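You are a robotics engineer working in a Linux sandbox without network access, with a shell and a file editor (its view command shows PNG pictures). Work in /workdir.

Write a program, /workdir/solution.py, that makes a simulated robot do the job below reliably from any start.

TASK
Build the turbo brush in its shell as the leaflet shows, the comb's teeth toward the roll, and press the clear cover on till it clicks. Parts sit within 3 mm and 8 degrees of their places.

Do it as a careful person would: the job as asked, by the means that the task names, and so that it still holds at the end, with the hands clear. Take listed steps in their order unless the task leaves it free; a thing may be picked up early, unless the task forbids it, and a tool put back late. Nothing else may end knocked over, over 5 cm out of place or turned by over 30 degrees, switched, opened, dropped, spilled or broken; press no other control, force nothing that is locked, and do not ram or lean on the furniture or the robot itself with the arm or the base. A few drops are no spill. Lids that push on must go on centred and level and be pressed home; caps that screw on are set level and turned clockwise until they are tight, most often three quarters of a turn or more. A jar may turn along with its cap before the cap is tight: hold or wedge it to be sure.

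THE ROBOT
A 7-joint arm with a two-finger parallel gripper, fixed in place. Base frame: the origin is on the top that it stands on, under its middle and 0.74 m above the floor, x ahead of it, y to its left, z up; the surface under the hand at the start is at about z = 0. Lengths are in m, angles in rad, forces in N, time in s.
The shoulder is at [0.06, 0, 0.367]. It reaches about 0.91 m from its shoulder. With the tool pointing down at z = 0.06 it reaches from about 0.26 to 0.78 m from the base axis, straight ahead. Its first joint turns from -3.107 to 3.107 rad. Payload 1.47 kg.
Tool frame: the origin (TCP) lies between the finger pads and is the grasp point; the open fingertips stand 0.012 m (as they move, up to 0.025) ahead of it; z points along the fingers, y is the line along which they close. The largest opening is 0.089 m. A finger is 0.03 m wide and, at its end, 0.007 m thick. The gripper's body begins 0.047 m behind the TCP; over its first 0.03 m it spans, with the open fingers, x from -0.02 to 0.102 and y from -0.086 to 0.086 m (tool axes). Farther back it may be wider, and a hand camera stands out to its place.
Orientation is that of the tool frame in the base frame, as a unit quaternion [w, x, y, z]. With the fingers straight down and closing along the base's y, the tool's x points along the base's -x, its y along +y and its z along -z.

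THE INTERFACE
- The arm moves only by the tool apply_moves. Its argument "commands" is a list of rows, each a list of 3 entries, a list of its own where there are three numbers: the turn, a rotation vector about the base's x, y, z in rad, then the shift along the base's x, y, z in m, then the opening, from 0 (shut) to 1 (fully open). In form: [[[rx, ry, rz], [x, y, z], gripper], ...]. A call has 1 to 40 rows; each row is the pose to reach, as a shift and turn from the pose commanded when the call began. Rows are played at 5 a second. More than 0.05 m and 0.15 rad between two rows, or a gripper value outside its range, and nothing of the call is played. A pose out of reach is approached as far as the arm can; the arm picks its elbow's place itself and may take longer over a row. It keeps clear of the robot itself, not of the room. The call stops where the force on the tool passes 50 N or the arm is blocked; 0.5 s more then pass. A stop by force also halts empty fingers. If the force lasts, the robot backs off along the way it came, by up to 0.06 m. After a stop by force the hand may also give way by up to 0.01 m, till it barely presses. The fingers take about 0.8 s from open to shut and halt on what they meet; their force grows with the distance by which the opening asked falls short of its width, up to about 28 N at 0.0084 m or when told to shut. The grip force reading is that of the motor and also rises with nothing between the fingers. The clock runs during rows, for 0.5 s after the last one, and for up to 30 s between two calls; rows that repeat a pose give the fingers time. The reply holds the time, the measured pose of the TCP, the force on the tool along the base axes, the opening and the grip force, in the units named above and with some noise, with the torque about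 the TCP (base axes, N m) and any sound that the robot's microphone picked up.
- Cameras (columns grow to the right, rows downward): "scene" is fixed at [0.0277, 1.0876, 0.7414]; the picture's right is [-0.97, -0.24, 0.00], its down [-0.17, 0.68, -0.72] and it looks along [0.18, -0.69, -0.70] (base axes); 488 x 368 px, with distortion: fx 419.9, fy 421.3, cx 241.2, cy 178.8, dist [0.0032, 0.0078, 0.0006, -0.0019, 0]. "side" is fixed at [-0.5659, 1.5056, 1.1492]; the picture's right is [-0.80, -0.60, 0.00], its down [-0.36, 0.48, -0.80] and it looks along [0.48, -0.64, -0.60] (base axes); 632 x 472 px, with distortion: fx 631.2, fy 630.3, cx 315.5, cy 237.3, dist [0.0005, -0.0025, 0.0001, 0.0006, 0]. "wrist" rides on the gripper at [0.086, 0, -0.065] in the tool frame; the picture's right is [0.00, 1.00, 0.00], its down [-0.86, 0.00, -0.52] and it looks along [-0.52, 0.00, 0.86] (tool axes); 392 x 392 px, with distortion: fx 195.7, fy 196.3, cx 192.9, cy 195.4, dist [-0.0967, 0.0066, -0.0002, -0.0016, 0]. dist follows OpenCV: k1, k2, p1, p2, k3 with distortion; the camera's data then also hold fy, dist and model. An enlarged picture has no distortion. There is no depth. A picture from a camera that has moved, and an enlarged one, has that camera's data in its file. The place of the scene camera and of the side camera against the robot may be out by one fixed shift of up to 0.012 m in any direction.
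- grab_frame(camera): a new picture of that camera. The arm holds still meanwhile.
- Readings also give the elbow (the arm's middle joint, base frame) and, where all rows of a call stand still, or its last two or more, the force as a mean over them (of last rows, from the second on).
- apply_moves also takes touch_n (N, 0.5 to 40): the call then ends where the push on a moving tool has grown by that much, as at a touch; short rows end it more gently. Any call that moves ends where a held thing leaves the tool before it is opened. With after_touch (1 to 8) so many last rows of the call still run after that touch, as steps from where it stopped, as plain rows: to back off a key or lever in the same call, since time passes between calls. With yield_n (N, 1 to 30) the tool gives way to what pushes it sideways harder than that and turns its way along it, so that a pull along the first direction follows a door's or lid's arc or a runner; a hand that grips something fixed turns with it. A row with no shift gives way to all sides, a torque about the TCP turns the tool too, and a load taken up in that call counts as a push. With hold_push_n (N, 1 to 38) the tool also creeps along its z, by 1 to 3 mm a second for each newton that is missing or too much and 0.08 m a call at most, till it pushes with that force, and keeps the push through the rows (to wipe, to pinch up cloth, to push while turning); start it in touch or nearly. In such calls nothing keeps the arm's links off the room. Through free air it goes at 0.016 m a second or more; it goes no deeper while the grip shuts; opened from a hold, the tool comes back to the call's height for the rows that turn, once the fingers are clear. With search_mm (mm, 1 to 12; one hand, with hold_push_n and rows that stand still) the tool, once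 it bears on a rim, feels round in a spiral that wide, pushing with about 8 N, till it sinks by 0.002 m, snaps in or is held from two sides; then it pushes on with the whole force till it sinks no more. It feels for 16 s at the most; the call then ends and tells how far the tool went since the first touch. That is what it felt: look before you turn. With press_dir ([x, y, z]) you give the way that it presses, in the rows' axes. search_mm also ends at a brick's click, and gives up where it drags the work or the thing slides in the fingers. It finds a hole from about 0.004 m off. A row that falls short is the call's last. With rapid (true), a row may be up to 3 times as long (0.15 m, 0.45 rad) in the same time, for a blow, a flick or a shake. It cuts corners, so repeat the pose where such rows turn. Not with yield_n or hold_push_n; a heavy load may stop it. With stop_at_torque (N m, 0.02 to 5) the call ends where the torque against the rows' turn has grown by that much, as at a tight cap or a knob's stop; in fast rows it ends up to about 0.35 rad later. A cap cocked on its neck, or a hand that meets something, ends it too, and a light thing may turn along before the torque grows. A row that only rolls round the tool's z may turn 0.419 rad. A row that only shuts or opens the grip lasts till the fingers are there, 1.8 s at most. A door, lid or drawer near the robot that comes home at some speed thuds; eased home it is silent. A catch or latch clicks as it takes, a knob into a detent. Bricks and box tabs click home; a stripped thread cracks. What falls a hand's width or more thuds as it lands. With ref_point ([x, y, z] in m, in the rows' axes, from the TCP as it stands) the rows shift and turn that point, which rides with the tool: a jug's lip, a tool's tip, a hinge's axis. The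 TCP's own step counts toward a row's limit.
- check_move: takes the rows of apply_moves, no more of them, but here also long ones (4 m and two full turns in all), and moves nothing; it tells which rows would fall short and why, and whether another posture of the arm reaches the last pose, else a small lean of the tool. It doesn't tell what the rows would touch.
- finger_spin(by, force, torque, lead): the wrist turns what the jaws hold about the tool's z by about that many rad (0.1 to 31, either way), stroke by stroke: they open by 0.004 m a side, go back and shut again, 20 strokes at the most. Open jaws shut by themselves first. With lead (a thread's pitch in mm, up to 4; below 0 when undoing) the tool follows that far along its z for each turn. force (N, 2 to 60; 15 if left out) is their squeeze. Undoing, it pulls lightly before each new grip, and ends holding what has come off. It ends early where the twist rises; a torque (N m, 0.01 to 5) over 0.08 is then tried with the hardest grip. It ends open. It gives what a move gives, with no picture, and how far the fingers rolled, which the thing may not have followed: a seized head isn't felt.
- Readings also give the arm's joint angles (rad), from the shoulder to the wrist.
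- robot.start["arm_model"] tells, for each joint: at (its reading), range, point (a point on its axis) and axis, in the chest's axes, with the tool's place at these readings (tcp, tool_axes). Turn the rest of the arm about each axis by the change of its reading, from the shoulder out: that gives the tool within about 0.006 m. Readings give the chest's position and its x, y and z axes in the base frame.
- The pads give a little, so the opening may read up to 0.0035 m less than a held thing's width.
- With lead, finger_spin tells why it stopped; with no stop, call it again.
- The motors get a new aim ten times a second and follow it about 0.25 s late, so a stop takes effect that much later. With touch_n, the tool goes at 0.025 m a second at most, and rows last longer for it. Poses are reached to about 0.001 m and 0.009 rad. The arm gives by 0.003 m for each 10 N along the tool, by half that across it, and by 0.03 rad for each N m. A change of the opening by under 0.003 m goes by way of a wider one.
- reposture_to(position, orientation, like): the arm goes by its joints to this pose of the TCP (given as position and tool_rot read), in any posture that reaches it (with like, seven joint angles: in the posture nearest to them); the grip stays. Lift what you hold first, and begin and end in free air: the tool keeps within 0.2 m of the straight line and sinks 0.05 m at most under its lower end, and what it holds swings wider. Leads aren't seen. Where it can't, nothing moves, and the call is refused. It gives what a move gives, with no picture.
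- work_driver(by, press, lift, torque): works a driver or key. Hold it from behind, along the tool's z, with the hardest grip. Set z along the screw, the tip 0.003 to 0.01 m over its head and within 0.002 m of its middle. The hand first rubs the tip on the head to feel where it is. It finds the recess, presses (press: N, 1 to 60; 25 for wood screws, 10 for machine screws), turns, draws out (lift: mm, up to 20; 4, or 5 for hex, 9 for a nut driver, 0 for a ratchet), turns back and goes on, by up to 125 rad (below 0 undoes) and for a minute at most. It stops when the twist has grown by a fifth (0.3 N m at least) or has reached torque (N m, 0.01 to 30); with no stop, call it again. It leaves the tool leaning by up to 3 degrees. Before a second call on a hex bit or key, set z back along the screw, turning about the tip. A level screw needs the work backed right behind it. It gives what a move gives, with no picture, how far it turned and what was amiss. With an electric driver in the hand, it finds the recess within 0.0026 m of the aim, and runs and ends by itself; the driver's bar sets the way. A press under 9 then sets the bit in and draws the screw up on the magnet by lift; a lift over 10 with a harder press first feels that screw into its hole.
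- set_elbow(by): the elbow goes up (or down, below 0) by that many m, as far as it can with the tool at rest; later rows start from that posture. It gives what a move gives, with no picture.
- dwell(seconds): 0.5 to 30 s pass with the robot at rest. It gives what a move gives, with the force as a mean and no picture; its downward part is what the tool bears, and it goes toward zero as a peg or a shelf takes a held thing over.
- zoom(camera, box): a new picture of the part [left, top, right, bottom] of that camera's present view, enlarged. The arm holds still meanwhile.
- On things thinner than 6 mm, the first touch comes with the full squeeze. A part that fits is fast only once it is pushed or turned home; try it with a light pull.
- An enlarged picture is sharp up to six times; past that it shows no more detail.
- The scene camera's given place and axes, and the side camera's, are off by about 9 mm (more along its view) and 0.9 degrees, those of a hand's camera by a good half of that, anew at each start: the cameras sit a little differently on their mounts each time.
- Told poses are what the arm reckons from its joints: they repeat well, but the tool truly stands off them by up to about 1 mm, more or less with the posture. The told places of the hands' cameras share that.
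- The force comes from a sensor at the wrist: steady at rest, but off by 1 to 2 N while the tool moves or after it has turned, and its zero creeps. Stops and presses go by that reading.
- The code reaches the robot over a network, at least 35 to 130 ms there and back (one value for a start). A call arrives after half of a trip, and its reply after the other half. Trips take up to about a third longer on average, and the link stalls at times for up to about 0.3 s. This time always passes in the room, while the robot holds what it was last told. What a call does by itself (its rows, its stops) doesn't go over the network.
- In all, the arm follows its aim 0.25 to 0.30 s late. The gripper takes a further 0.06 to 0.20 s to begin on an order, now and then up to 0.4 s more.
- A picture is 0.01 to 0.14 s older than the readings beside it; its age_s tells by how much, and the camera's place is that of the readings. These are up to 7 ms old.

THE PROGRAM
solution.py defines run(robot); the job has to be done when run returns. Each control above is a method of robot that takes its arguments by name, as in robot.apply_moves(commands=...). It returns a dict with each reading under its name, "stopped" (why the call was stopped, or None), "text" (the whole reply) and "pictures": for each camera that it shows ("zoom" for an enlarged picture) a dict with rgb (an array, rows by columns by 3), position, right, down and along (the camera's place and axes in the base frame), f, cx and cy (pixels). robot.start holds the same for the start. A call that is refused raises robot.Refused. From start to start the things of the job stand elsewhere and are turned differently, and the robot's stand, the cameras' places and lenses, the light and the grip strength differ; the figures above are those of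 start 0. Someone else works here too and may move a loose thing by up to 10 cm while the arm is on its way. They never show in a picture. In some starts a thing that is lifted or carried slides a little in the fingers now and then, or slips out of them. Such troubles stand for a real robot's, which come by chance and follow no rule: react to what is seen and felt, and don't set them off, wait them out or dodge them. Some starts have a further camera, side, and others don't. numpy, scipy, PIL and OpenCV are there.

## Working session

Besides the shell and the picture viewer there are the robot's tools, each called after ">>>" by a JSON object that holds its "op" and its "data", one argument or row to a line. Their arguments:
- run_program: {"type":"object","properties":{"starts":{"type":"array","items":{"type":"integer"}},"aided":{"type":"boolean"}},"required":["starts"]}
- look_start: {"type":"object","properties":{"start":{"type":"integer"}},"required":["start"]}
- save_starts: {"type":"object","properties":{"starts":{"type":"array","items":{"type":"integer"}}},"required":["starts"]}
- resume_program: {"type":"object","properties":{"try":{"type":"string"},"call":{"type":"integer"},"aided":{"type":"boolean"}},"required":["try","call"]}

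Start 0 reads:
time: 0.0
position: [0.4531, 0.2278, 0.3132]
tool_rot: [0.0, 0.0, 1.0, 0.0]
force: [0.0, 0.0, 0.0]
wrist_torque: [0.0, 0.0, 0.0]
finger_gap: 0.089
grasp_force: 0.1
joint angles: [0.431, -0.035, 0.093, 2.122, 0.003, 1.054, -2.62]
elbow: [0.0961, 0.0222, 0.6622]
chest position: [0.0001, 0.0003, 0.3671]
chest axes: [[1.0, 0.0004, 0.0], [-0.0004, 1.0, 0.0], [0.0, 0.0, 1.0]]
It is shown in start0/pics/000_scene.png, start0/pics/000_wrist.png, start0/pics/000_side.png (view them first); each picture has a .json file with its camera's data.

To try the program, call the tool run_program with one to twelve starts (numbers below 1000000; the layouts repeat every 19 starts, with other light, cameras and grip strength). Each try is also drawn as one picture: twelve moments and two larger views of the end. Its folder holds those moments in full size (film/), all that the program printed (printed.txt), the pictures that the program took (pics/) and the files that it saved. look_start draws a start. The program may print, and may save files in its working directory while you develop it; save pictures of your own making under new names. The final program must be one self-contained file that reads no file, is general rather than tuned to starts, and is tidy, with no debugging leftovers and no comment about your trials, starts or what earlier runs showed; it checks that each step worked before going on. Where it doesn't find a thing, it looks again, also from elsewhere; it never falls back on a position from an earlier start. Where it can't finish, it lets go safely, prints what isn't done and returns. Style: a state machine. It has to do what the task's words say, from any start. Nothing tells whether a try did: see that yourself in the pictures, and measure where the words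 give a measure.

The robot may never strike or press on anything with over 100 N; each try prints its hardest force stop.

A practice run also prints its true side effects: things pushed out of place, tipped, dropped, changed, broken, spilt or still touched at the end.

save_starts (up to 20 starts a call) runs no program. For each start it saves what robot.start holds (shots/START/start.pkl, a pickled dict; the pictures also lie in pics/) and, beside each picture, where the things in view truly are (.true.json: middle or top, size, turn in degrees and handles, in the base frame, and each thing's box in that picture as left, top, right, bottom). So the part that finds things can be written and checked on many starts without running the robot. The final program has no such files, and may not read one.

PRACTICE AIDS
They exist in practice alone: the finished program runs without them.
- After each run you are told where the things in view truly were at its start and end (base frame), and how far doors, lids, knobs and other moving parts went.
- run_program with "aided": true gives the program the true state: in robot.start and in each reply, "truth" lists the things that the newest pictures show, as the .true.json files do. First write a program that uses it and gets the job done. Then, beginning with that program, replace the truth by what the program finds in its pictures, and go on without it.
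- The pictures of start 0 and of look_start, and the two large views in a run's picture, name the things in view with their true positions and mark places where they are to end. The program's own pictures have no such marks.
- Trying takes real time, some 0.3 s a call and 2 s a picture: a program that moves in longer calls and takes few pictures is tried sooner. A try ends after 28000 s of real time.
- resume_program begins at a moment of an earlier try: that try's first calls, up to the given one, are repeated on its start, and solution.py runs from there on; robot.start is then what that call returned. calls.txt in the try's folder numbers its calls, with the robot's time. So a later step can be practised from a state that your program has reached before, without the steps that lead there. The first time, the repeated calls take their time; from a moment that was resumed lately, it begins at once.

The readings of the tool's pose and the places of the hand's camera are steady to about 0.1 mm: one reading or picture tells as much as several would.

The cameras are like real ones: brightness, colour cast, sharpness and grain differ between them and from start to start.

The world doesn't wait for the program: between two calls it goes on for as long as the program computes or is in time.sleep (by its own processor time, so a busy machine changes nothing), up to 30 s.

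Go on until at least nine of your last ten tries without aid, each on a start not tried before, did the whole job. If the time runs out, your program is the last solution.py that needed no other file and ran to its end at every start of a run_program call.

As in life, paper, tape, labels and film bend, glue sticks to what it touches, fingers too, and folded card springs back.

```bash
cd /workdir; ls -laR . | head -50; for f in start0/pics/*.json; do echo $f; cat $f; echo; done; nproc; free -g; python3 -c "import cv2, scipy, numpy; print(cv2.__version__, scipy.__version__, numpy.__version__)"; pip list 2>/dev/null
```

```text
.:
total 16
drwxr-xr-x  4 agent agent 4096 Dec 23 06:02 .
drwxr-xr-x 22 root  root  4096 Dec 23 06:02 ..
drwxr-xr-x  2 agent agent 4096 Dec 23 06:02 pics
drwxr-xr-x  3 agent agent 4096 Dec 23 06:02 start0

./pics:
total 8
drwxr-xr-x 2 agent agent 4096 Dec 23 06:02 .
drwxr-xr-x 4 agent agent 4096 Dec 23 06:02 ..

./start0:
total 12
drwxr-xr-x 3 agent agent 4096 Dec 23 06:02 .
drwxr-xr-x 4 agent agent 4096 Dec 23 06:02 ..
drwxr-xr-x 2 agent agent 4096 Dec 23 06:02 pics

./start0/pics:
total 852
drwxr-xr-x 2 agent agent   4096 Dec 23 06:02 .
drwxr-xr-x 3 agent agent   4096 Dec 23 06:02 ..
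-rw-r--r-- 1 agent agent    277 Jan  1  1970 000_scene.json
-rw-r--r-- 1 agent agent 257440 Jan  1  1970 000_scene.png
-rw-r--r-- 1 agent agent    278 Jan  1  1970 000_side.json
-rw-r--r-- 1 agent agent 366804 Jan  1  1970 000_side.png
-rw-r--r-- 1 agent agent    275 Jan  1  1970 000_wrist.json
-rw-r--r-- 1 agent agent 222545 Jan  1  1970 000_wrist.png
start0/pics/000_scene.json
{"position": [0.0277, 1.0876, 0.7414], "right": [-0.9696, -0.2446, 0.0], "down": [-0.1706, 0.6763, -0.7166], "along": [0.1753, -0.6949, -0.6975], "f": 419.9, "cx": 241.2, "cy": 178.8, "fy": 421.3, "dist": [0.0032, 0.0078, 0.0006, -0.0019, 0], "model": "radial", "age_s": 0.099}
start0/pics/000_side.json
{"position": [-0.5659, 1.5056, 1.1492], "right": [-0.7983, -0.6023, 0.0], "down": [-0.3643, 0.4829, -0.7963], "along": [0.4796, -0.6357, -0.6049], "f": 631.2, "cx": 315.5, "cy": 237.3, "fy": 630.3, "dist": [0.0005, -0.0025, 0.0001, 0.0006, 0], "model": "radial", "age_s": 0.081}
start0/pics/000_wrist.json
{"position": [0.3663, 0.2273, 0.3785], "right": [-0.0022, 1.0, 0.0004], "down": [0.8556, 0.0016, 0.5175], "along": [0.5175, 0.0015, -0.8556], "f": 195.7, "cx": 192.9, "cy": 195.4, "fy": 196.3, "dist": [-0.0967, 0.0066, -0.0002, -0.0016, 0], "model": "radial", "age_s": 0.081}
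2
               total        used        free      shared  buff/cache   available
Mem:               3           0           3           0           0           3
Swap:              0           0           0
4.12.0 1.16.1 2.3.5
```

View /workdir/start0/pics/000_scene.png

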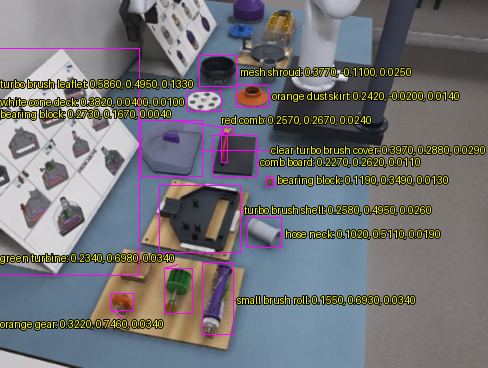

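View /workdir/start0/pics/000_wrist.png

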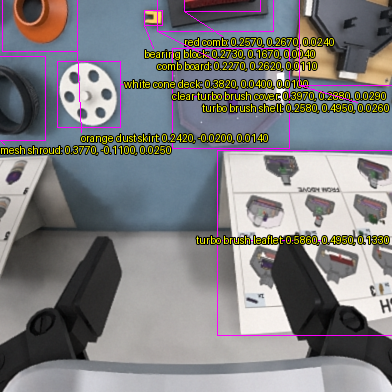

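View /workdir/start0/pics/000_side.png

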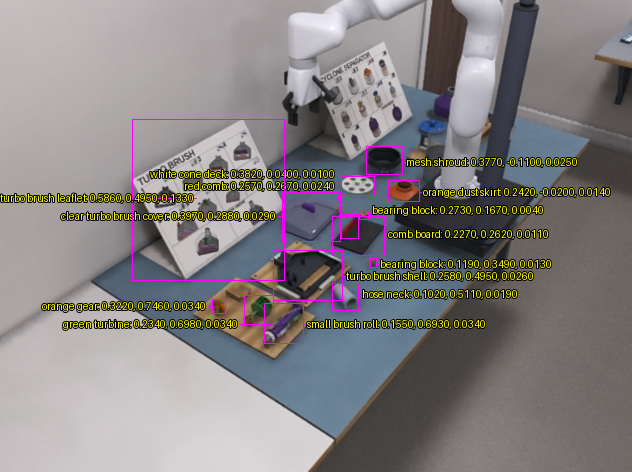

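>>> {"op": "save_starts", "data": {
  "starts": [0,1,2,3,4,5,6,7,8,9,10,11,12,13,14,15,16,17,18]
}}

```text
shots/0: start.pkl, pics/000_scene.true.json, pics/000_wrist.true.json, pics/000_side.true.json
shots/1: start.pkl, pics/000_scene.true.json, pics/000_wrist.true.json, pics/000_side.true.json
shots/2: start.pkl, pics/000_scene.true.json, pics/000_wrist.true.json, pics/000_side.true.json
shots/3: start.pkl, pics/000_scene.true.json, pics/000_wrist.true.json, pics/000_side.true.json
shots/4: start.pkl, pics/000_scene.true.json, pics/000_wrist.true.json, pics/000_side.true.json
shots/5: start.pkl, pics/000_scene.true.json, pics/000_wrist.true.json, pics/000_side.true.json
shots/6: start.pkl, pics/000_scene.true.json, pics/000_wrist.true.json, pics/000_side.true.json
shots/7: start.pkl, pics/000_scene.true.json, pics/000_wrist.true.json, pics/000_side.true.json
shots/8: start.pkl, pics/000_scene.true.json, pics/000_wrist.true.json, pics/000_side.true.json
shots/9: start.pkl, pics/000_scene.true.json, pics/000_wrist.true.json, pics/000_side.true.json
shots/10: start.pkl, pics/000_scene.true.json, pics/000_wrist.true.json, pics/000_side.true.json
shots/11: start.pkl, pics/000_scene.true.json, pics/000_wrist.true.json, pics/000_side.true.json
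shots/12: start.pkl, pics/000_scene.true.json, pics/000_wrist.true.json, pics/000_side.true.json
shots/13: start.pkl, pics/000_scene.true.json, pics/000_wrist.true.json, pics/000_side.true.json
shots/14: start.pkl, pics/000_scene.true.json, pics/000_wrist.true.json, pics/000_side.true.json
shots/15: start.pkl, pics/000_scene.true.json, pics/000_wrist.true.json, pics/000_side.true.json
shots/16: start.pkl, pics/000_scene.true.json, pics/000_wrist.true.json, pics/000_side.true.json
shots/17: start.pkl, pics/000_scene.true.json, pics/000_wrist.true.json, pics/000_side.true.json
shots/18: start.pkl, pics/000_scene.true.json, pics/000_wrist.true.json, pics/000_side.true.json
```

```bash
cd /workdir; cat shots/0/pics/000_scene.true.json | python3 -m json.tool --compact | head -c 6000; echo; python3 -c "
import pickle
d=pickle.load(open('shots/0/start.pkl','rb'))
for k,v in d.items():
    if k=='pictures':
        for c,p in v.items(): print(c,{a:(b.shape if a=='rgb' else b) for a,b in p.items()})
    else: print(k,repr(v))
"; ls shots/*/pics | head -30
```

```text
{"time_s":0.0,"things":[{"name":"red comb","centre":[0.257,0.267,0.024],"size":[0.1,0.007,0.03],"yaw":-82.0,"tilt":0,"foot_top_z":[0.009,0.039],"box":[221,132,227,162]},{"name":"bearing block","centre":[0.119,0.349,0.013],"size":[0.008,0.016,0.025],"yaw":123.0,"tilt":0,"foot_top_z":[0.0,0.025],"box":[266,176,273,186]},{"name":"bearing block","centre":[0.273,0.167,0.004],"size":[0.008,0.016,0.025],"yaw":48.0,"tilt":90,"foot_top_z":[0.0,0.008],"box":[223,127,232,135]},{"name":"small brush roll","centre":[0.155,0.693,0.034],"size":[0.148,0.033,0.033],"yaw":-87.0,"tilt":11,"foot_top_z":[0.015,0.053],"box":[202,262,233,334]},{"name":"green turbine","centre":[0.234,0.698,0.034],"size":[0.089,0.043,0.043],"yaw":-87.0,"tilt":15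,"foot_top_z":[0.008,0.06],"box":[164,268,192,313]},{"name":"orange gear","centre":[0.322,0.746,0.034],"size":[0.03,0.034,0.034],"yaw":-87.0,"tilt":11,"foot_top_z":[0.014,0.054],"box":[111,293,133,310]},{"name":"hose neck","centre":[0.102,0.511,0.019],"size":[0.041,0.066,0.041],"yaw":-112.0,"tilt":5,"foot_top_z":[-0.004,0.042],"box":[247,217,281,247]},{"name":"clear turbo brush cover","centre":[0.397,0.288,0.029],"size":[0.172,0.136,0.058],"yaw":-84.0,"tilt":0,"foot_top_z":[0.0,0.058],"box":[141,120,202,176]},{"name":"white cone deck","centre":[0.382,0.04,0.01],"size":[0.104,0.102,0.02],"yaw":-90.0,"tilt":0,"foot_top_z":[0.0,0.02],"box":[187,91,221,111]},{"name":"turbo brush leaflet","centre":[0.586,0.495,0.133],"size":[0.42,0.193,0.265],"yaw":-90.0,"tilt":0,"foot_top_z":[0.0,0.265],"box":[-10,48,139,275]},{"name":"comb board","centre":[0.227,0.262,0.011],"size":[0.15,0.1,0.022],"yaw":-82.0,"tilt":0,"foot_top_z":[0.0,0.022],"box":[212,135,256,176]},{"name":"orange dust skirt","centre":[0.242,-0.02,0.014],"size":[0.1,0.1,0.028],"yaw":-90.0,"tilt":0,"foot_top_z":[0.0,0.028],"box":[236,85,268,107]},{"name":"mesh shroud","centre":[0.377,-0.11,0.025],"size":[0.121,0.121,0.05],"yaw":-90.0,"tilt":0,"foot_top_z":[0.0,0.05],"box":[199,55,236,86]},{"name":"turbo brush shell","centre":[0.258,0.495,0.026],"size":[0.172,0.164,0.033],"yaw":-90.0,"tilt":0,"foot_top_z":[0.009,0.042],"box":[159,185,240,252]}]}

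stopped None
text 'time: 0.0\nposition: [0.4531, 0.2278, 0.3132]\ntool_rot: [0.0, 0.0, 1.0, 0.0]\nforce: [0.0, 0.0, 0.0]\nwrist_torque: [0.0, 0.0, 0.0]\nfinger_gap: 0.089\ngrasp_force: 0.1\njoint angles: [0.431, -0.035, 0.093, 2.122, 0.003, 1.054, -2.62]\nelbow: [0.0961, 0.0222, 0.6622]\nchest position: [0.0001, 0.0003, 0.3671]\nchest axes: [[1.0, 0.0004, 0.0], [-0.0004, 1.0, 0.0], [0.0, 0.0, 1.0]]'
time 0.0
position [0.4531, 0.2278, 0.3132]
tool_rot [0.0, 0.0, 1.0, 0.0]
force [0.0, 0.0, 0.0]
wrist_torque [0.0, 0.0, 0.0]
finger_gap 0.089
grasp_force 0.1
joint angles [0.431, -0.035, 0.093, 2.122, 0.003, 1.054, -2.62]
elbow [0.0961, 0.0222, 0.6622]
chest position [0.0001, 0.0003, 0.3671]
chest axes [[1.0, 0.0004, 0.0], [-0.0004, 1.0, 0.0], [0.0, 0.0, 1.0]]
scene {'position': array([0.0277, 1.0876, 0.7414]), 'right': array([-0.9696, -0.2446,  0.    ]), 'down': array([-0.1706,  0.6763, -0.7166]), 'along': array([ 0.1753, -0.6949, -0.6975]), 'f': 419.9, 'cx': 241.2, 'cy': 178.8, 'fy': 421.3, 'dist': array([ 0.0032,  0.0078,  0.0006, -0.0019,  0.    ]), 'model': 'radial', 'age_s': 0.099, 'rgb': (368, 488, 3)}
wrist {'position': array([0.3663, 0.2273, 0.3785]), 'right': array([-2.2e-03,  1.0e+00,  4.0e-04]), 'down': array([0.8556, 0.0016, 0.5175]), 'along': array([ 0.5175,  0.0015, -0.8556]), 'f': 195.7, 'cx': 192.9, 'cy': 195.4, 'fy': 196.3, 'dist': array([-0.0967,  0.0066, -0.0002, -0.0016,  0.    ]), 'model': 'radial', 'age_s': 0.081, 'rgb': (392, 392, 3)}
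side {'position': array([-0.5659,  1.5056,  1.1492]), 'right': array([-0.7983, -0.6023,  0.    ]), 'down': array([-0.3643,  0.4829, -0.7963]), 'along': array([ 0.4796, -0.6357, -0.6049]), 'f': 631.2, 'cx': 315.5, 'cy': 237.3, 'fy': 630.3, 'dist': array([ 0.0005, -0.0025,  0.0001,  0.0006,  0.    ]), 'model': 'radial', 'age_s': 0.081, 'rgb': (472, 632, 3)}
arm_model {'at': [0.4304, -0.03543, 0.0932, 2.12249, 0.00401, 1.05418, -2.62009], 'range': [[-3.05433, 3.05433], [-2.02458, 2.05949], [-3.05433, 3.05433], [-0.05236, 3.15905], [-3.05433, 3.05433], [-1.65806, 3.10669], [-3.05433, 3.05433]], 'point': [[0.06, 0.0, 0.0], [0.06, 0.0, 0.0], [0.0505, -0.0043, 0.2929], [0.096, 0.0219, 0.2947], [0.3872, 0.1897, 0.193], [0.3872, 0.1897, 0.193], [0.4531, 0.2276, 0.096]], 'axis': [[0.0, 0.0, 1.0], [-0.4173, 0.9088, 0.0], [-0.0323, -0.0148, 0.9994], [-0.5001, 0.866, -0.0033], [0.7539, 0.4335, -0.4937], [-0.4984, 0.867, 0.0001], [0.0002, 0.0002, -1.0]], 'slides': [False, False, False, False, False, False, False], 'tcp': [0.4531, 0.2276, -0.0538], 'tool_axes': [[-1.0, -0.0002, -0.0002], [-0.0002, 1.0, 0.0002], [0.0002, 0.0002, -1.0]]}
shots/0/pics:
000_scene.json
000_scene.png
000_scene.true.json
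000_side.json
000_side.png
000_side.true.json
000_wrist.json
000_wrist.png
000_wrist.true.json

shots/1/pics:
000_scene.json
000_scene.png
000_scene.true.json
000_side.json
000_side.png
000_side.true.json
000_wrist.json
000_wrist.png
000_wrist.true.json

shots/10/pics:
000_scene.json
000_scene.png
000_scene.true.json
000_side.json
000_side.png
000_side.true.json
000_wrist.json
```

```bash
cd /workdir; python3 -c "
import cv2,numpy as np
ims=[cv2.imread(f'shots/{i}/pics/000_scene.png') for i in range(19)]
print([i.shape for i in ims])
ims=[cv2.resize(i,(488,368)) for i in ims]
ims.append(np.zeros_like(ims[0]))
for n,i in enumerate(ims): cv2.putText(i,str(n),(5,20),0,0.7,(0,255,255),2)
a=np.vstack([np.hstack(ims[r*3:r*3+3]) for r in range(3)])
cv2.imwrite('pics/m1.png',a)
a=np.vstack([np.hstack(ims[9+r*3:9+r*3+3]) for r in range(3)])
cv2.imwrite('pics/m2.png',a)
"
```

```text
[(368, 488, 3), (368, 488, 3), (368, 488, 3), (368, 488, 3), (368, 488, 3), (368, 488, 3), (368, 488, 3), (368, 488, 3), (368, 488, 3), (368, 488, 3), (368, 488, 3), (368, 488, 3), (368, 488, 3), (368, 488, 3), (368, 488, 3), (368, 488, 3), (368, 488, 3), (368, 488, 3), (368, 488, 3)]
```

View /workdir/pics/m1.png

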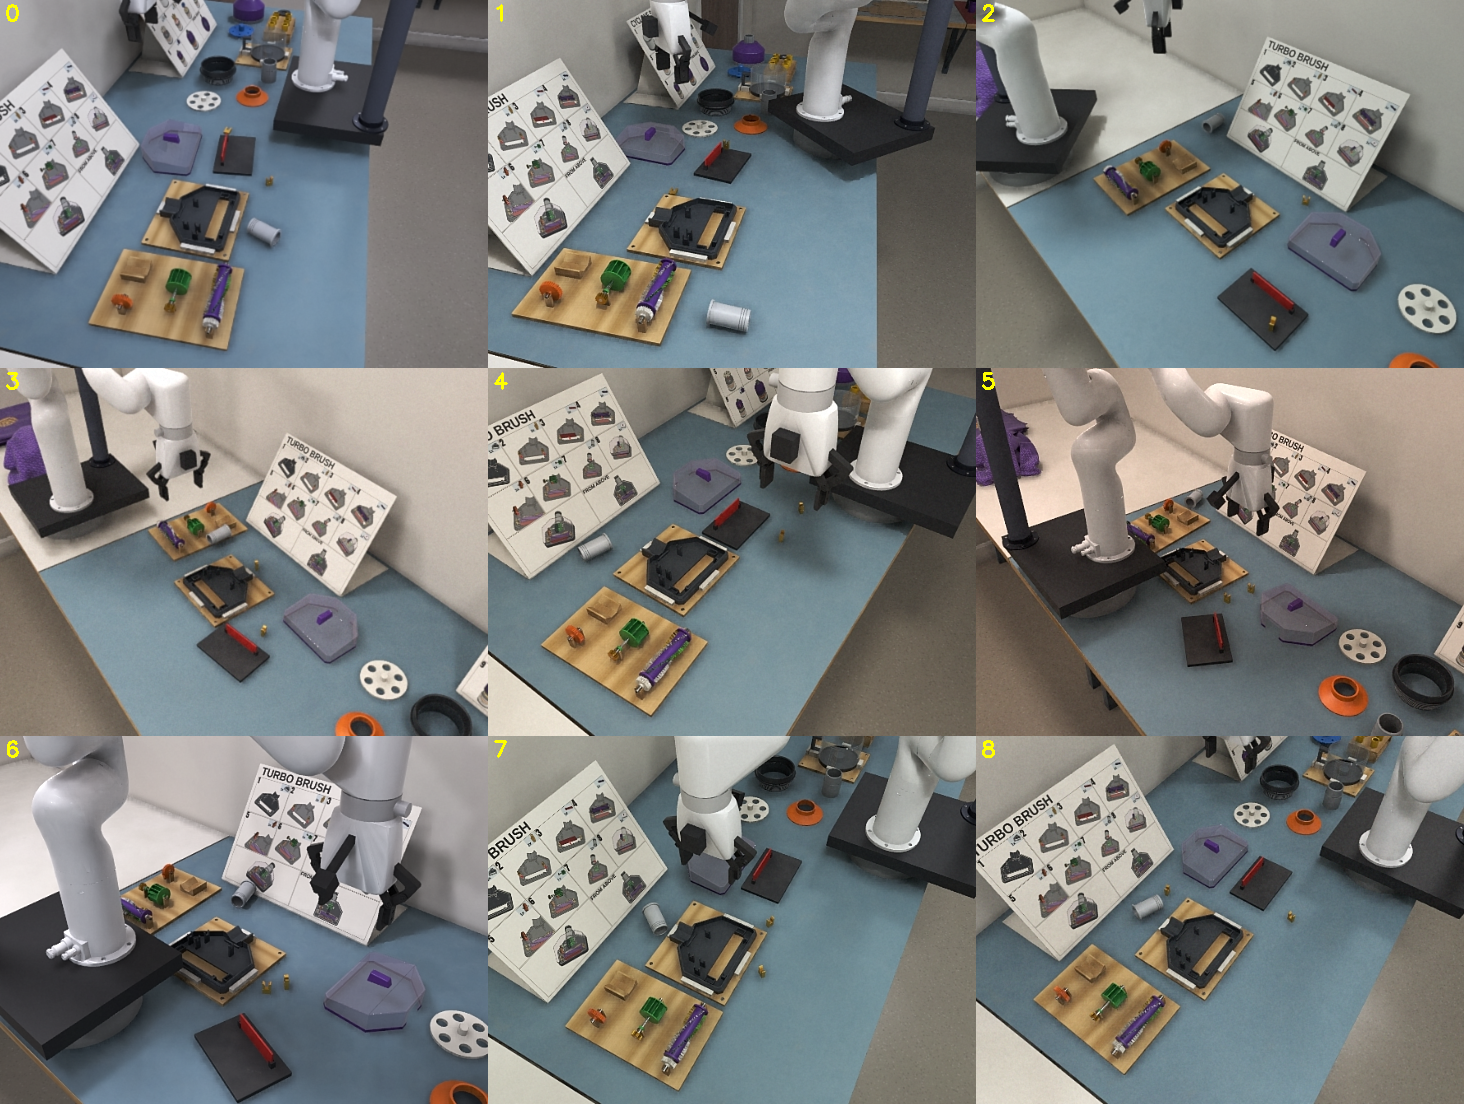

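View /workdir/pics/m2.png

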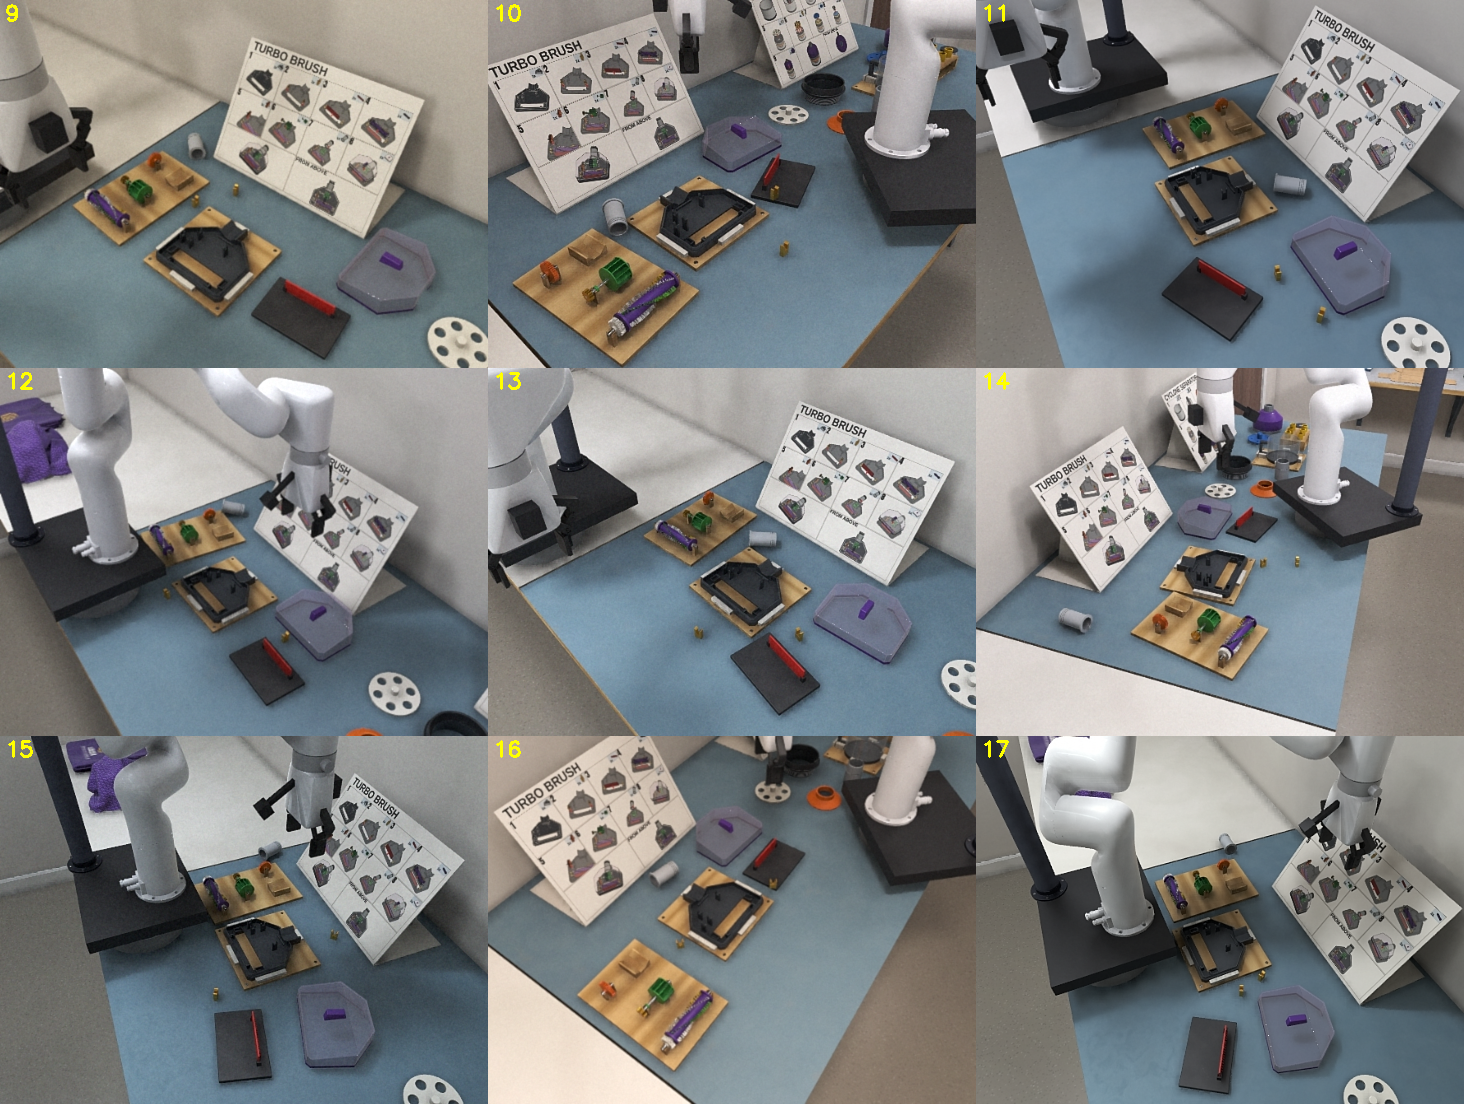

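```bash
cd /workdir; python3 -c "
import json,glob,pickle
for i in range(19):
    T={}
    d=pickle.load(open(f'shots/{i}/start.pkl','rb'))
    print('==',i,d['position'],d['tool_rot'],d['joint angles'],list(d['pictures']), d['chest position'])
    seen=set()
    for f in sorted(glob.glob(f'shots/{i}/pics/*.true.json')):
        for t in json.load(open(f))['things']:
            k=(t['name'],tuple(t['centre']))
            if k in seen: continue
            seen.add(k)
            if any(w in t['name'] for w in ['comb','block','roll','turb','gear','neck']):
                print('   ',t['name'][:22].ljust(22),t['centre'],t['yaw'],t['tilt'],t['foot_top_z'], {k:v for k,v in t.items() if k not in ('name','centre','yaw','tilt','foot_top_z','size','box')} or '')
"
```

```text
== 0 [0.4531, 0.2278, 0.3132] [0.0, 0.0, 1.0, 0.0] [0.431, -0.035, 0.093, 2.122, 0.003, 1.054, -2.62] ['scene', 'wrist', 'side'] [0.0001, 0.0003, 0.3671]
    red comb               [0.257, 0.267, 0.024] -82.0 0 [0.009, 0.039] 
    bearing block          [0.119, 0.349, 0.013] 123.0 0 [0.0, 0.025] 
    bearing block          [0.273, 0.167, 0.004] 48.0 90 [0.0, 0.008] 
    small brush roll       [0.155, 0.693, 0.034] -87.0 11 [0.015, 0.053] 
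    green turbine          [0.234, 0.698, 0.034] -87.0 15 [0.008, 0.06] 
    orange gear            [0.322, 0.746, 0.034] -87.0 11 [0.014, 0.054] 
    hose neck              [0.102, 0.511, 0.019] -112.0 5 [-0.004, 0.042] 
    clear turbo brush cove [0.397, 0.288, 0.029] -84.0 0 [0.0, 0.058] 
    turbo brush leaflet    [0.586, 0.495, 0.133] -90.0 0 [0.0, 0.265] 
    comb board             [0.227, 0.262, 0.011] -82.0 0 [0.0, 0.022] 
    turbo brush shell      [0.258, 0.495, 0.026] -90.0 0 [0.009, 0.042] 
== 1 [0.4605, -0.0464, 0.2662] [0.0, 0.0, 1.0, 0.0] [-1.653, -0.901, 1.314, 2.307, 0.906, 1.297, 2.327] ['scene', 'wrist', 'side'] [0.0001, -0.0, 0.367]
    red comb               [0.358, -0.052, 0.024] -142.0 0 [0.009, 0.039] 
    bearing block          [0.297, -0.09, 0.022] -148.0 0 [0.009, 0.034] 
    bearing block          [0.505, 0.026, 0.004] 10.0 90 [0.0, 0.008] 
    small brush roll       [0.67, 0.322, 0.034] -133.0 11 [0.015, 0.053] 
    green turbine          [0.729, 0.269, 0.034] -133.0 15 [0.008, 0.06] 
    orange gear            [0.825, 0.239, 0.034] -133.0 11 [0.014, 0.054] 
    hose neck              [0.585, 0.423, 0.019] 46.0 5 [-0.004, 0.042] 
    clear turbo brush cove [0.465, -0.201, 0.029] 131.0 0 [0.0, 0.058] 
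    comb board             [0.34, -0.028, 0.011] -142.0 0 [0.0, 0.022] 
    turbo brush shell      [0.532, 0.167, 0.026] -135.0 0 [0.009, 0.042] 
    turbo brush leaflet    [0.764, -0.064, 0.133] -135.0 0 [0.0, 0.265] 
== 2 [0.3728, 0.1366, 0.2946] [0.0, 0.0, 1.0, 0.0] [0.993, -0.469, -0.539, 2.524, -0.272, 1.045, -2.499] ['scene', 'wrist', 'side'] [-0.0001, 0.0001, 0.367]
    red comb               [0.65, -0.401, 0.024] -43.0 0 [0.009, 0.039] 
    bearing block          [0.645, -0.469, 0.022] 160.0 0 [0.009, 0.034] 
    bearing block          [0.744, -0.133, 0.013] -107.0 0 [0.0, 0.025] 
    small brush roll       [0.28, -0.112, 0.034] -46.0 11 [0.015, 0.053] 
    green turbine          [0.337, -0.056, 0.034] -46.0 15 [0.008, 0.06] 
    orange gear            [0.372, 0.038, 0.034] -46.0 11 [0.014, 0.054] 
    hose neck              [0.496, 0.184, 0.019] -35.0 5 [-0.004, 0.042] 
    clear turbo brush cove [0.795, -0.274, 0.029] -41.0 0 [0.0, 0.058] 
    turbo brush leaflet    [0.755, 0.058, 0.133] -44.0 0 [0.0, 0.265] 
== 3 [0.4341, 0.1708, 0.2775] [0.0, 0.0, 1.0, 0.0] [1.257, -0.192, -0.805, 2.334, -0.169, 0.948, -2.58] ['scene', 'wrist', 'side'] [0.0001, 0.0002, 0.367]
    red comb               [0.737, 0.133, 0.024] 9.0 0 [0.009, 0.039] 
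    bearing block          [0.742, 0.197, 0.013] -153.0 0 [0.0, 0.025] 
    bearing block          [0.541, 0.331, 0.013] -119.0 0 [0.0, 0.025] 
    small brush roll       [0.294, 0.195, 0.034] -2.0 11 [0.015, 0.053] 
    green turbine          [0.296, 0.275, 0.034] -2.0 15 [0.008, 0.06] 
    orange gear            [0.255, 0.366, 0.034] -2.0 11 [0.014, 0.054] 
    hose neck              [0.379, 0.312, 0.028] -179.0 5 [0.005, 0.051] 
    clear turbo brush cove [0.819, 0.329, 0.029] -2.0 0 [0.0, 0.058] 
    turbo brush shell      [0.555, 0.208, 0.026] 0.0 0 [0.009, 0.042] 
    comb board             [0.741, 0.104, 0.011] 9.0 0 [0.0, 0.022] 
    turbo brush leaflet    [0.555, 0.536, 0.133] 0.0 0 [0.0, 0.265] 
== 4 [0.4638, -0.02, 0.2964] [0.0, 0.0, 1.0, 0.0] [-1.689, 0.841, 1.897, 2.264, -0.815, 1.326, -2.539] ['scene', 'wrist', 'side'] [0.0001, -0.0001, 0.367]
    red comb               [0.303, -0.26, 0.024] -180.0 0 [0.009, 0.039] 
    bearing block          [0.169, -0.127, 0.013] 135.0 0 [0.0, 0.025] 
    bearing block          [0.287, -0.115, 0.013] 105.0 0 [0.0, 0.025] 
    small brush roll       [0.703, -0.115, 0.034] -177.0 11 [0.015, 0.053] 
    green turbine          [0.709, -0.195, 0.034] -177.0 15 [0.008, 0.06] 
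    orange gear            [0.757, -0.282, 0.034] -177.0 11 [0.014, 0.054] 
    hose neck              [0.567, -0.435, 0.019] -108.0 5 [-0.004, 0.042] 
    clear turbo brush cove [0.234, -0.385, 0.029] 177.0 0 [0.0, 0.058] 
    turbo brush shell      [0.495, -0.258, 0.026] 180.0 0 [0.009, 0.042] 
    comb board             [0.303, -0.23, 0.011] -180.0 0 [0.0, 0.022] 
== 5 [0.2671, -0.2784, 0.2459] [0.0, -0.001, 1.0, 0.0] [-1.031, -0.3, 0.099, 2.597, 0.038, 0.845, 2.178] ['scene', 'wrist', 'side'] [-0.0001, -0.0001, 0.3671]
    red comb               [0.142, -0.337, 0.024] -120.0 0 [0.009, 0.039] 
    bearing block          [0.238, -0.252, 0.013] 14.0 0 [0.0, 0.025] 
    bearing block          [0.311, -0.26, 0.013] 24.0 0 [0.0, 0.025] 
    small brush roll       [0.2, 0.112, 0.034] -81.0 11 [0.015, 0.053] 
    green turbine          [0.279, 0.126, 0.034] -81.0 15 [0.008, 0.06] 
    orange gear            [0.361, 0.183, 0.034] -81.0 11 [0.014, 0.054] 
    hose neck              [0.465, 0.187, 0.019] 121.0 140 [-0.011, 0.05] 
    clear turbo brush cove [0.319, -0.4, 0.029] 90.0 0 [0.0, 0.058] 
    comb board             [0.116, -0.322, 0.011] -120.0 0 [0.0, 0.022] 
    turbo brush shell      [0.258, -0.105, 0.026] -90.0 0 [0.009, 0.042] 
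    turbo brush leaflet    [0.586, -0.105, 0.133] -90.0 0 [0.0, 0.265] 
== 6 [0.2546, -0.3879, 0.2549] [0.0, 0.0, 1.0, 0.0] [-1.121, -0.024, 0.016, 2.29, 0.0, 0.876, 2.035] ['scene', 'wrist', 'side'] [0.0001, -0.0001, 0.367]
    red comb               [0.128, -0.313, 0.024] -109.0 0 [0.009, 0.039] 
    bearing block          [0.243, -0.241, 0.013] 32.0 0 [0.0, 0.025] 
    bearing block          [0.28, -0.26, 0.013] 134.0 0 [0.0, 0.025] 
    small brush roll       [0.225, 0.144, 0.034] -87.0 11 [0.015, 0.053] 
    green turbine          [0.305, 0.149, 0.034] -87.0 15 [0.008, 0.06] 
    orange gear            [0.393, 0.197, 0.034] -87.0 11 [0.014, 0.054] 
    hose neck              [0.453, 0.0, 0.019] -73.0 154 [-0.01, 0.048] 
    clear turbo brush cove [0.365, -0.41, 0.029] 179.0 0 [0.0, 0.058] 
    comb board             [0.099, -0.303, 0.011] -109.0 0 [0.0, 0.022] 
    turbo brush shell      [0.258, -0.105, 0.026] -90.0 0 [0.009, 0.042] 
== 7 [0.4696, -0.2544, 0.2528] [0.0, 0.0, 1.0, -0.001] [-0.833, 0.133, 0.286, 2.112, -0.049, 0.902, 2.621] ['scene', 'wrist', 'side'] [-0.0001, 0.0001, 0.3671]
    red comb               [0.232, -0.255, 0.024] -179.0 0 [0.009, 0.039] 
    bearing block          [0.493, -0.126, 0.013] -37.0 0 [0.0, 0.025] 
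    bearing block          [0.369, -0.166, 0.013] 67.0 0 [0.0, 0.025] 
    small brush roll       [0.693, -0.19, 0.034] -179.0 11 [0.015, 0.053] 
    green turbine          [0.696, -0.27, 0.034] -179.0 15 [0.008, 0.06] 
    orange gear            [0.74, -0.36, 0.034] -179.0 11 [0.014, 0.054] 
    hose neck              [0.489, -0.395, 0.019] -35.0 5 [-0.004, 0.042] 
    clear turbo brush cove [0.258, -0.367, 0.029] 178.0 0 [0.0, 0.058] 
    turbo brush shell      [0.495, -0.258, 0.026] 180.0 0 [0.009, 0.042] 
    comb board             [0.231, -0.225, 0.011] -179.0 0 [0.0, 0.022] 
    turbo brush leaflet    [0.544, -0.567, 0.133] 178.0 0 [0.0, 0.265] 
== 8 [0.2328, -0.3436, 0.3146] [0.0, 0.0, 1.0, -0.001] [-1.213, -0.272, 0.103, 2.36, 0.031, 1.052, 2.011] ['scene', 'wrist', 'side'] [-0.0002, -0.0, 0.3671]
    red comb               [0.246, -0.257, 0.024] 180.0 0 [0.009, 0.039] 
    bearing block          [0.305, -0.11, 0.013] -16.0 0 [0.0, 0.025] 
    bearing block          [0.408, -0.406, 0.013] -75.0 0 [0.0, 0.025] 
    small brush roll       [0.719, -0.232, 0.034] 178.0 11 [0.015, 0.053] 
    green turbine          [0.718, -0.312, 0.034] 178.0 15 [0.008, 0.06] 
    orange gear            [0.758, -0.403, 0.034] 178.0 11 [0.014, 0.054] 
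    hose neck              [0.479, -0.409, 0.019] 69.0 5 [-0.004, 0.042] 
    clear turbo brush cove [0.247, -0.386, 0.029] 178.0 0 [0.0, 0.058] 
    comb board             [0.246, -0.227, 0.011] 180.0 0 [0.0, 0.022] 
    turbo brush shell      [0.495, -0.258, 0.026] -180.0 0 [0.009, 0.042] 
    turbo brush leaflet    [0.491, -0.58, 0.133] -180.0 0 [0.0, 0.265] 
== 9 [0.4253, -0.0197, 0.3247] [0.0, 0.0, 1.0, 0.0] [1.161, -0.733, -1.005, 2.353, -0.627, 1.297, -2.653] ['scene', 'wrist', 'side'] [0.0001, 0.0, 0.3671]
    red comb               [0.716, 0.236, 0.024] 5.0 0 [0.009, 0.039] 
    bearing block          [0.376, 0.292, 0.013] 2.0 0 [0.0, 0.025] 
    bearing block          [0.421, 0.377, 0.013] 24.0 0 [0.0, 0.025] 
    small brush roll       [0.255, 0.145, 0.034] -3.0 11 [0.015, 0.053] 
    green turbine          [0.258, 0.225, 0.034] -3.0 15 [0.008, 0.06] 
    orange gear            [0.219, 0.317, 0.034] -3.0 11 [0.014, 0.054] 
    hose neck              [0.244, 0.431, 0.019] 50.0 5 [-0.004, 0.042] 
    clear turbo brush cove [0.801, 0.384, 0.029] -92.0 0 [0.0, 0.058] 
    turbo brush shell      [0.505, 0.208, 0.026] 0.0 0 [0.009, 0.042] 
== 10 [0.4625, -0.0038, 0.291] [0.0, 0.0, 1.0, 0.0] [1.299, -0.536, -1.185, 2.313, -0.555, 1.115, -2.705] ['scene', 'wrist', 'side'] [-0.0001, 0.0002, 0.367]
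    red comb               [0.306, -0.026, 0.024] -114.0 0 [0.009, 0.039] 
    bearing block          [0.308, 0.201, 0.013] -43.0 0 [0.0, 0.025] 
    bearing block          [0.307, 0.048, 0.022] -48.0 0 [0.009, 0.034] 
    small brush roll       [0.538, 0.328, 0.034] -129.0 11 [0.015, 0.053] 
    green turbine          [0.601, 0.279, 0.034] -129.0 15 [0.008, 0.06] 
    orange gear            [0.698, 0.256, 0.034] -129.0 11 [0.014, 0.054] 
    hose neck              [0.615, 0.106, 0.019] -165.0 149 [-0.01, 0.049] 
    clear turbo brush cove [0.37, -0.162, 0.029] -140.0 0 [0.0, 0.058] 
    turbo brush shell      [0.462, 0.097, 0.026] -135.0 0 [0.009, 0.042] 
    turbo brush leaflet    [0.662, -0.149, 0.133] -134.0 0 [0.0, 0.265] 
    comb board             [0.278, -0.014, 0.011] -114.0 0 [0.0, 0.022] 
== 11 [0.4422, -0.1373, 0.332] [0.0, 0.0, 1.0, 0.0] [-1.866, -0.878, 1.178, 2.189, 0.799, 1.442, 2.136] ['scene', 'wrist', 'side'] [-0.0001, 0.0003, 0.367]
    red comb               [0.709, 0.067, 0.024] 25.0 0 [0.009, 0.039] 
    bearing block          [0.846, 0.18, 0.013] 35.0 0 [0.0, 0.025] 
    bearing block          [0.74, 0.164, 0.013] 73.0 0 [0.0, 0.025] 
    small brush roll       [0.289, 0.145, 0.034] 0.0 11 [0.015, 0.053] 
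    green turbine          [0.288, 0.225, 0.034] 0.0 15 [0.008, 0.06] 
    orange gear            [0.244, 0.315, 0.034] 0.0 11 [0.014, 0.054] 
    hose neck              [0.564, 0.309, 0.019] -40.0 5 [-0.004, 0.042] 
    clear turbo brush cove [0.778, 0.286, 0.029] -4.0 0 [0.0, 0.058] 
    turbo brush shell      [0.505, 0.158, 0.026] 0.0 0 [0.009, 0.042] 
== 12 [0.3635, -0.3521, 0.2754] [0.002, 0.003, 1.0, 0.001] [-0.859, 0.04, -0.003, 2.149, 0.003, 0.951, 2.285] ['scene', 'wrist', 'side'] [0.0001, 0.0002, 0.3669]
    red comb               [0.229, -0.46, 0.024] -93.0 0 [0.009, 0.039] 
    bearing block          [0.13, -0.137, 0.013] 6.0 0 [0.0, 0.025] 
    bearing block          [0.286, -0.417, 0.013] 95.0 0 [0.0, 0.025] 
    small brush roll       [0.212, 0.047, 0.034] -98.0 11 [0.015, 0.053] 
    green turbine          [0.292, 0.038, 0.034] -98.0 15 [0.008, 0.06] 
    orange gear            [0.386, 0.069, 0.034] -98.0 11 [0.014, 0.054] 
    hose neck              [0.472, 0.07, 0.023] -128.0 11 [-0.004, 0.05] 
    clear turbo brush cove [0.378, -0.426, 0.029] -91.0 0 [0.0, 0.058] 
    turbo brush leaflet    [0.568, -0.243, 0.133] -91.0 0 [0.0, 0.265] 
    turbo brush shell      [0.258, -0.205, 0.026] -90.0 0 [0.009, 0.042] 
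    comb board             [0.199, -0.458, 0.011] -93.0 0 [0.0, 0.022] 
== 13 [0.4419, -0.1393, 0.2994] [0.001, -0.001, 1.0, 0.0] [-1.895, -0.929, 1.243, 2.244, 0.878, 1.398, 2.093] ['scene', 'wrist', 'side'] [-0.0001, 0.0001, 0.367]
    red comb               [0.693, 0.166, 0.024] -8.0 0 [0.009, 0.039] 
    bearing block          [0.526, 0.087, 0.013] -74.0 0 [0.0, 0.025] 
    bearing block          [0.67, 0.232, 0.013] 73.0 0 [0.0, 0.025] 
    small brush roll       [0.268, 0.231, 0.034] 6.0 11 [0.015, 0.053] 
    green turbine          [0.258, 0.311, 0.034] 6.0 15 [0.008, 0.06] 
    orange gear            [0.205, 0.396, 0.034] 6.0 11 [0.014, 0.054] 
    hose neck              [0.416, 0.39, 0.019] -45.0 5 [-0.004, 0.042] 
    clear turbo brush cove [0.738, 0.362, 0.029] 7.0 0 [0.0, 0.058] 
== 14 [0.4521, 0.0983, 0.3324] [0.0, 0.001, 1.0, 0.0] [1.62, -0.667, -1.145, 2.217, -0.623, 1.299, -2.375] ['scene', 'wrist', 'side'] [-0.0001, 0.0001, 0.367]
    red comb               [0.257, -0.092, 0.024] -147.0 0 [0.009, 0.039] 
    bearing block          [0.229, 0.158, 0.013] -25.0 0 [0.0, 0.025] 
    bearing block          [0.314, 0.123, 0.013] -83.0 0 [0.0, 0.025] 
    small brush roll       [0.521, 0.364, 0.034] -146.0 11 [0.015, 0.053] 
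    green turbine          [0.566, 0.299, 0.034] -146.0 15 [0.008, 0.06] 
    orange gear            [0.652, 0.248, 0.034] -146.0 11 [0.014, 0.054] 
    hose neck              [0.818, 0.143, 0.019] -143.0 5 [-0.004, 0.042] 
    clear turbo brush cove [0.364, -0.156, 0.029] -136.0 0 [0.0, 0.058] 
    turbo brush shell      [0.462, 0.097, 0.026] -135.0 0 [0.009, 0.042] 
    turbo brush leaflet    [0.651, -0.162, 0.133] -137.0 0 [0.0, 0.265] 
    comb board             [0.241, -0.067, 0.011] -147.0 0 [0.0, 0.022] 
== 15 [0.3266, -0.2163, 0.3072] [0.0, 0.002, 1.0, 0.001] [-0.908, -0.419, 0.209, 2.499, 0.098, 1.056, 2.379] ['scene', 'wrist', 'side'] [-0.0002, -0.0001, 0.367]
    red comb               [0.135, -0.431, 0.024] -106.0 0 [0.009, 0.039] 
    bearing block          [0.428, -0.238, 0.013] -140.0 0 [0.0, 0.025] 
    bearing block          [0.097, -0.298, 0.013] -29.0 0 [0.0, 0.025] 
    small brush roll       [0.2, 0.003, 0.034] -88.0 11 [0.015, 0.053] 
    green turbine          [0.28, 0.007, 0.034] -88.0 15 [0.008, 0.06] 
    orange gear            [0.369, 0.053, 0.034] -88.0 11 [0.014, 0.054] 
    hose neck              [0.429, 0.145, 0.019] -70.0 5 [-0.004, 0.042] 
    clear turbo brush cove [0.298, -0.459, 0.029] -111.0 0 [0.0, 0.058] 
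    turbo brush shell      [0.258, -0.205, 0.026] -90.0 0 [0.009, 0.042] 
    turbo brush leaflet    [0.569, -0.144, 0.133] -92.0 0 [0.0, 0.265] 
    comb board             [0.107, -0.423, 0.011] -106.0 0 [0.0, 0.022] 
== 16 [0.4094, 0.0804, 0.3293] [0.0, 0.0, 1.0, 0.0] [1.262, -0.628, -0.88, 2.381, -0.499, 1.237, -2.478] ['scene', 'wrist', 'side'] [0.0001, 0.0, 0.3671]
    red comb               [0.383, 0.023, 0.024] -134.0 0 [0.009, 0.039] 
    bearing block          [0.386, 0.124, 0.022] -98.0 0 [0.009, 0.034] 
    bearing block          [0.626, 0.251, 0.013] -86.0 0 [0.0, 0.025] 
    small brush roll       [0.629, 0.437, 0.034] -136.0 11 [0.015, 0.053] 
    green turbine          [0.686, 0.381, 0.034] -136.0 15 [0.008, 0.06] 
    orange gear            [0.78, 0.346, 0.034] -136.0 11 [0.014, 0.054] 
    hose neck              [0.643, 0.044, 0.019] 126.0 5 [-0.004, 0.042] 
    clear turbo brush cove [0.472, -0.074, 0.029] -138.0 0 [0.0, 0.058] 
    comb board             [0.362, 0.044, 0.011] -134.0 0 [0.0, 0.022] 
    turbo brush shell      [0.532, 0.168, 0.026] -135.0 0 [0.009, 0.042] 
    turbo brush leaflet    [0.756, -0.056, 0.133] -134.0 0 [0.0, 0.265] 
== 17 [0.512, -0.1506, 0.2762] [-0.001, 0.002, 1.0, 0.002] [1.011, 0.82, -1.62, 2.035, 0.864, 1.297, 2.204] ['scene', 'wrist', 'side'] [-0.0001, 0.0001, 0.3669]
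    red comb               [0.155, -0.364, 0.024] -121.0 0 [0.009, 0.039] 
    bearing block          [0.313, -0.227, 0.013] -67.0 0 [0.0, 0.025] 
    bearing block          [0.251, -0.244, 0.013] -27.0 0 [0.0, 0.025] 
    small brush roll       [0.208, 0.106, 0.034] -89.0 11 [0.015, 0.053] 
    green turbine          [0.288, 0.109, 0.034] -89.0 15 [0.008, 0.06] 
    orange gear            [0.378, 0.153, 0.034] -89.0 11 [0.014, 0.054] 
    hose neck              [0.436, 0.259, 0.019] -3.0 5 [-0.004, 0.042] 
    clear turbo brush cove [0.324, -0.372, 0.029] -105.0 0 [0.0, 0.058] 
    turbo brush leaflet    [0.583, -0.167, 0.133] -89.0 0 [0.0, 0.265] 
    turbo brush shell      [0.258, -0.105, 0.026] -90.0 0 [0.009, 0.042] 
== 18 [0.4282, 0.1518, 0.2678] [0.0, 0.0, 1.0, -0.001] [1.234, -0.237, -0.819, 2.391, -0.216, 0.925, -2.58] ['scene', 'wrist', 'side'] [0.0001, 0.0001, 0.367]
    red comb               [0.766, 0.041, 0.024] -24.0 0 [0.009, 0.039] 
    bearing block          [0.676, 0.071, 0.008] -114.0 90 [0.0, 0.016] 
    bearing block          [0.641, 0.071, 0.013] 31.0 0 [0.0, 0.025] 
    small brush roll       [0.284, 0.078, 0.034] 7.0 11 [0.015, 0.053] 
    green turbine          [0.273, 0.157, 0.034] 7.0 15 [0.008, 0.06] 
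    orange gear            [0.219, 0.242, 0.034] 7.0 11 [0.014, 0.054] 
    hose neck              [0.166, 0.337, 0.019] 104.0 99 [-0.006, 0.044] 
    clear turbo brush cove [0.764, 0.213, 0.029] -95.0 0 [0.0, 0.058] 
    turbo brush shell      [0.505, 0.108, 0.026] 0.0 0 [0.009, 0.042] 
    turbo brush leaflet    [0.499, 0.43, 0.133] -1.0 0 [0.0, 0.265] 
    comb board             [0.754, 0.014, 0.011] -24.0 0 [0.0, 0.022] 
```

>>> {"op": "look_start", "data": {
  "start": 10
}}

```text
time: 0.0
position: [0.4625, -0.0038, 0.291]
tool_rot: [0.0, 0.0, 1.0, 0.0]
force: [0.0, 0.0, 0.0]
wrist_torque: [0.0, 0.0, 0.0]
finger_gap: 0.0887
grasp_force: 0.0
joint angles: [1.299, -0.536, -1.185, 2.313, -0.555, 1.115, -2.705]
elbow: [0.0712, -0.141, 0.629]
chest position: [-0.0001, 0.0002, 0.367]
chest axes: [[1.0, -0.0002, 0.0], [0.0002, 1.0, 0.0], [0.0, 0.0, 1.0]]
pictures: runs/002_start10/pics/000_scene.png, runs/002_start10/pics/000_wrist.png, runs/002_start10/pics/000_side.png
```

```bash
cd /workdir; mkdir -p dev; cat > solution.py <<'EOF'
import numpy as np
def run(robot):
    print([m for m in dir(robot) if not m.startswith('_')])
    print(robot.start.get('truth'))
    r=robot.zoom(camera='scene',box=[0,10,215,215])
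    print(r.keys(), r['text'])
    p=r['pictures']['zoom']; print({k:(v.shape if k=='rgb' else v) for k,v in p.items()})
    for b in ([0,60,70,130],[50,45,120,115],[95,35,165,105],[135,25,205,95],[30,110,100,180],[70,85,140,155],[115,65,185,135],[145,55,215,125],[70,130,140,200],[135,100,205,170]):
        robot.zoom(camera='scene',box=b)
    robot.zoom(camera='scene',box=[140,160,290,280])
    robot.zoom(camera='scene',box=[20,220,220,365])
EOF
```

```text
(no output)
```

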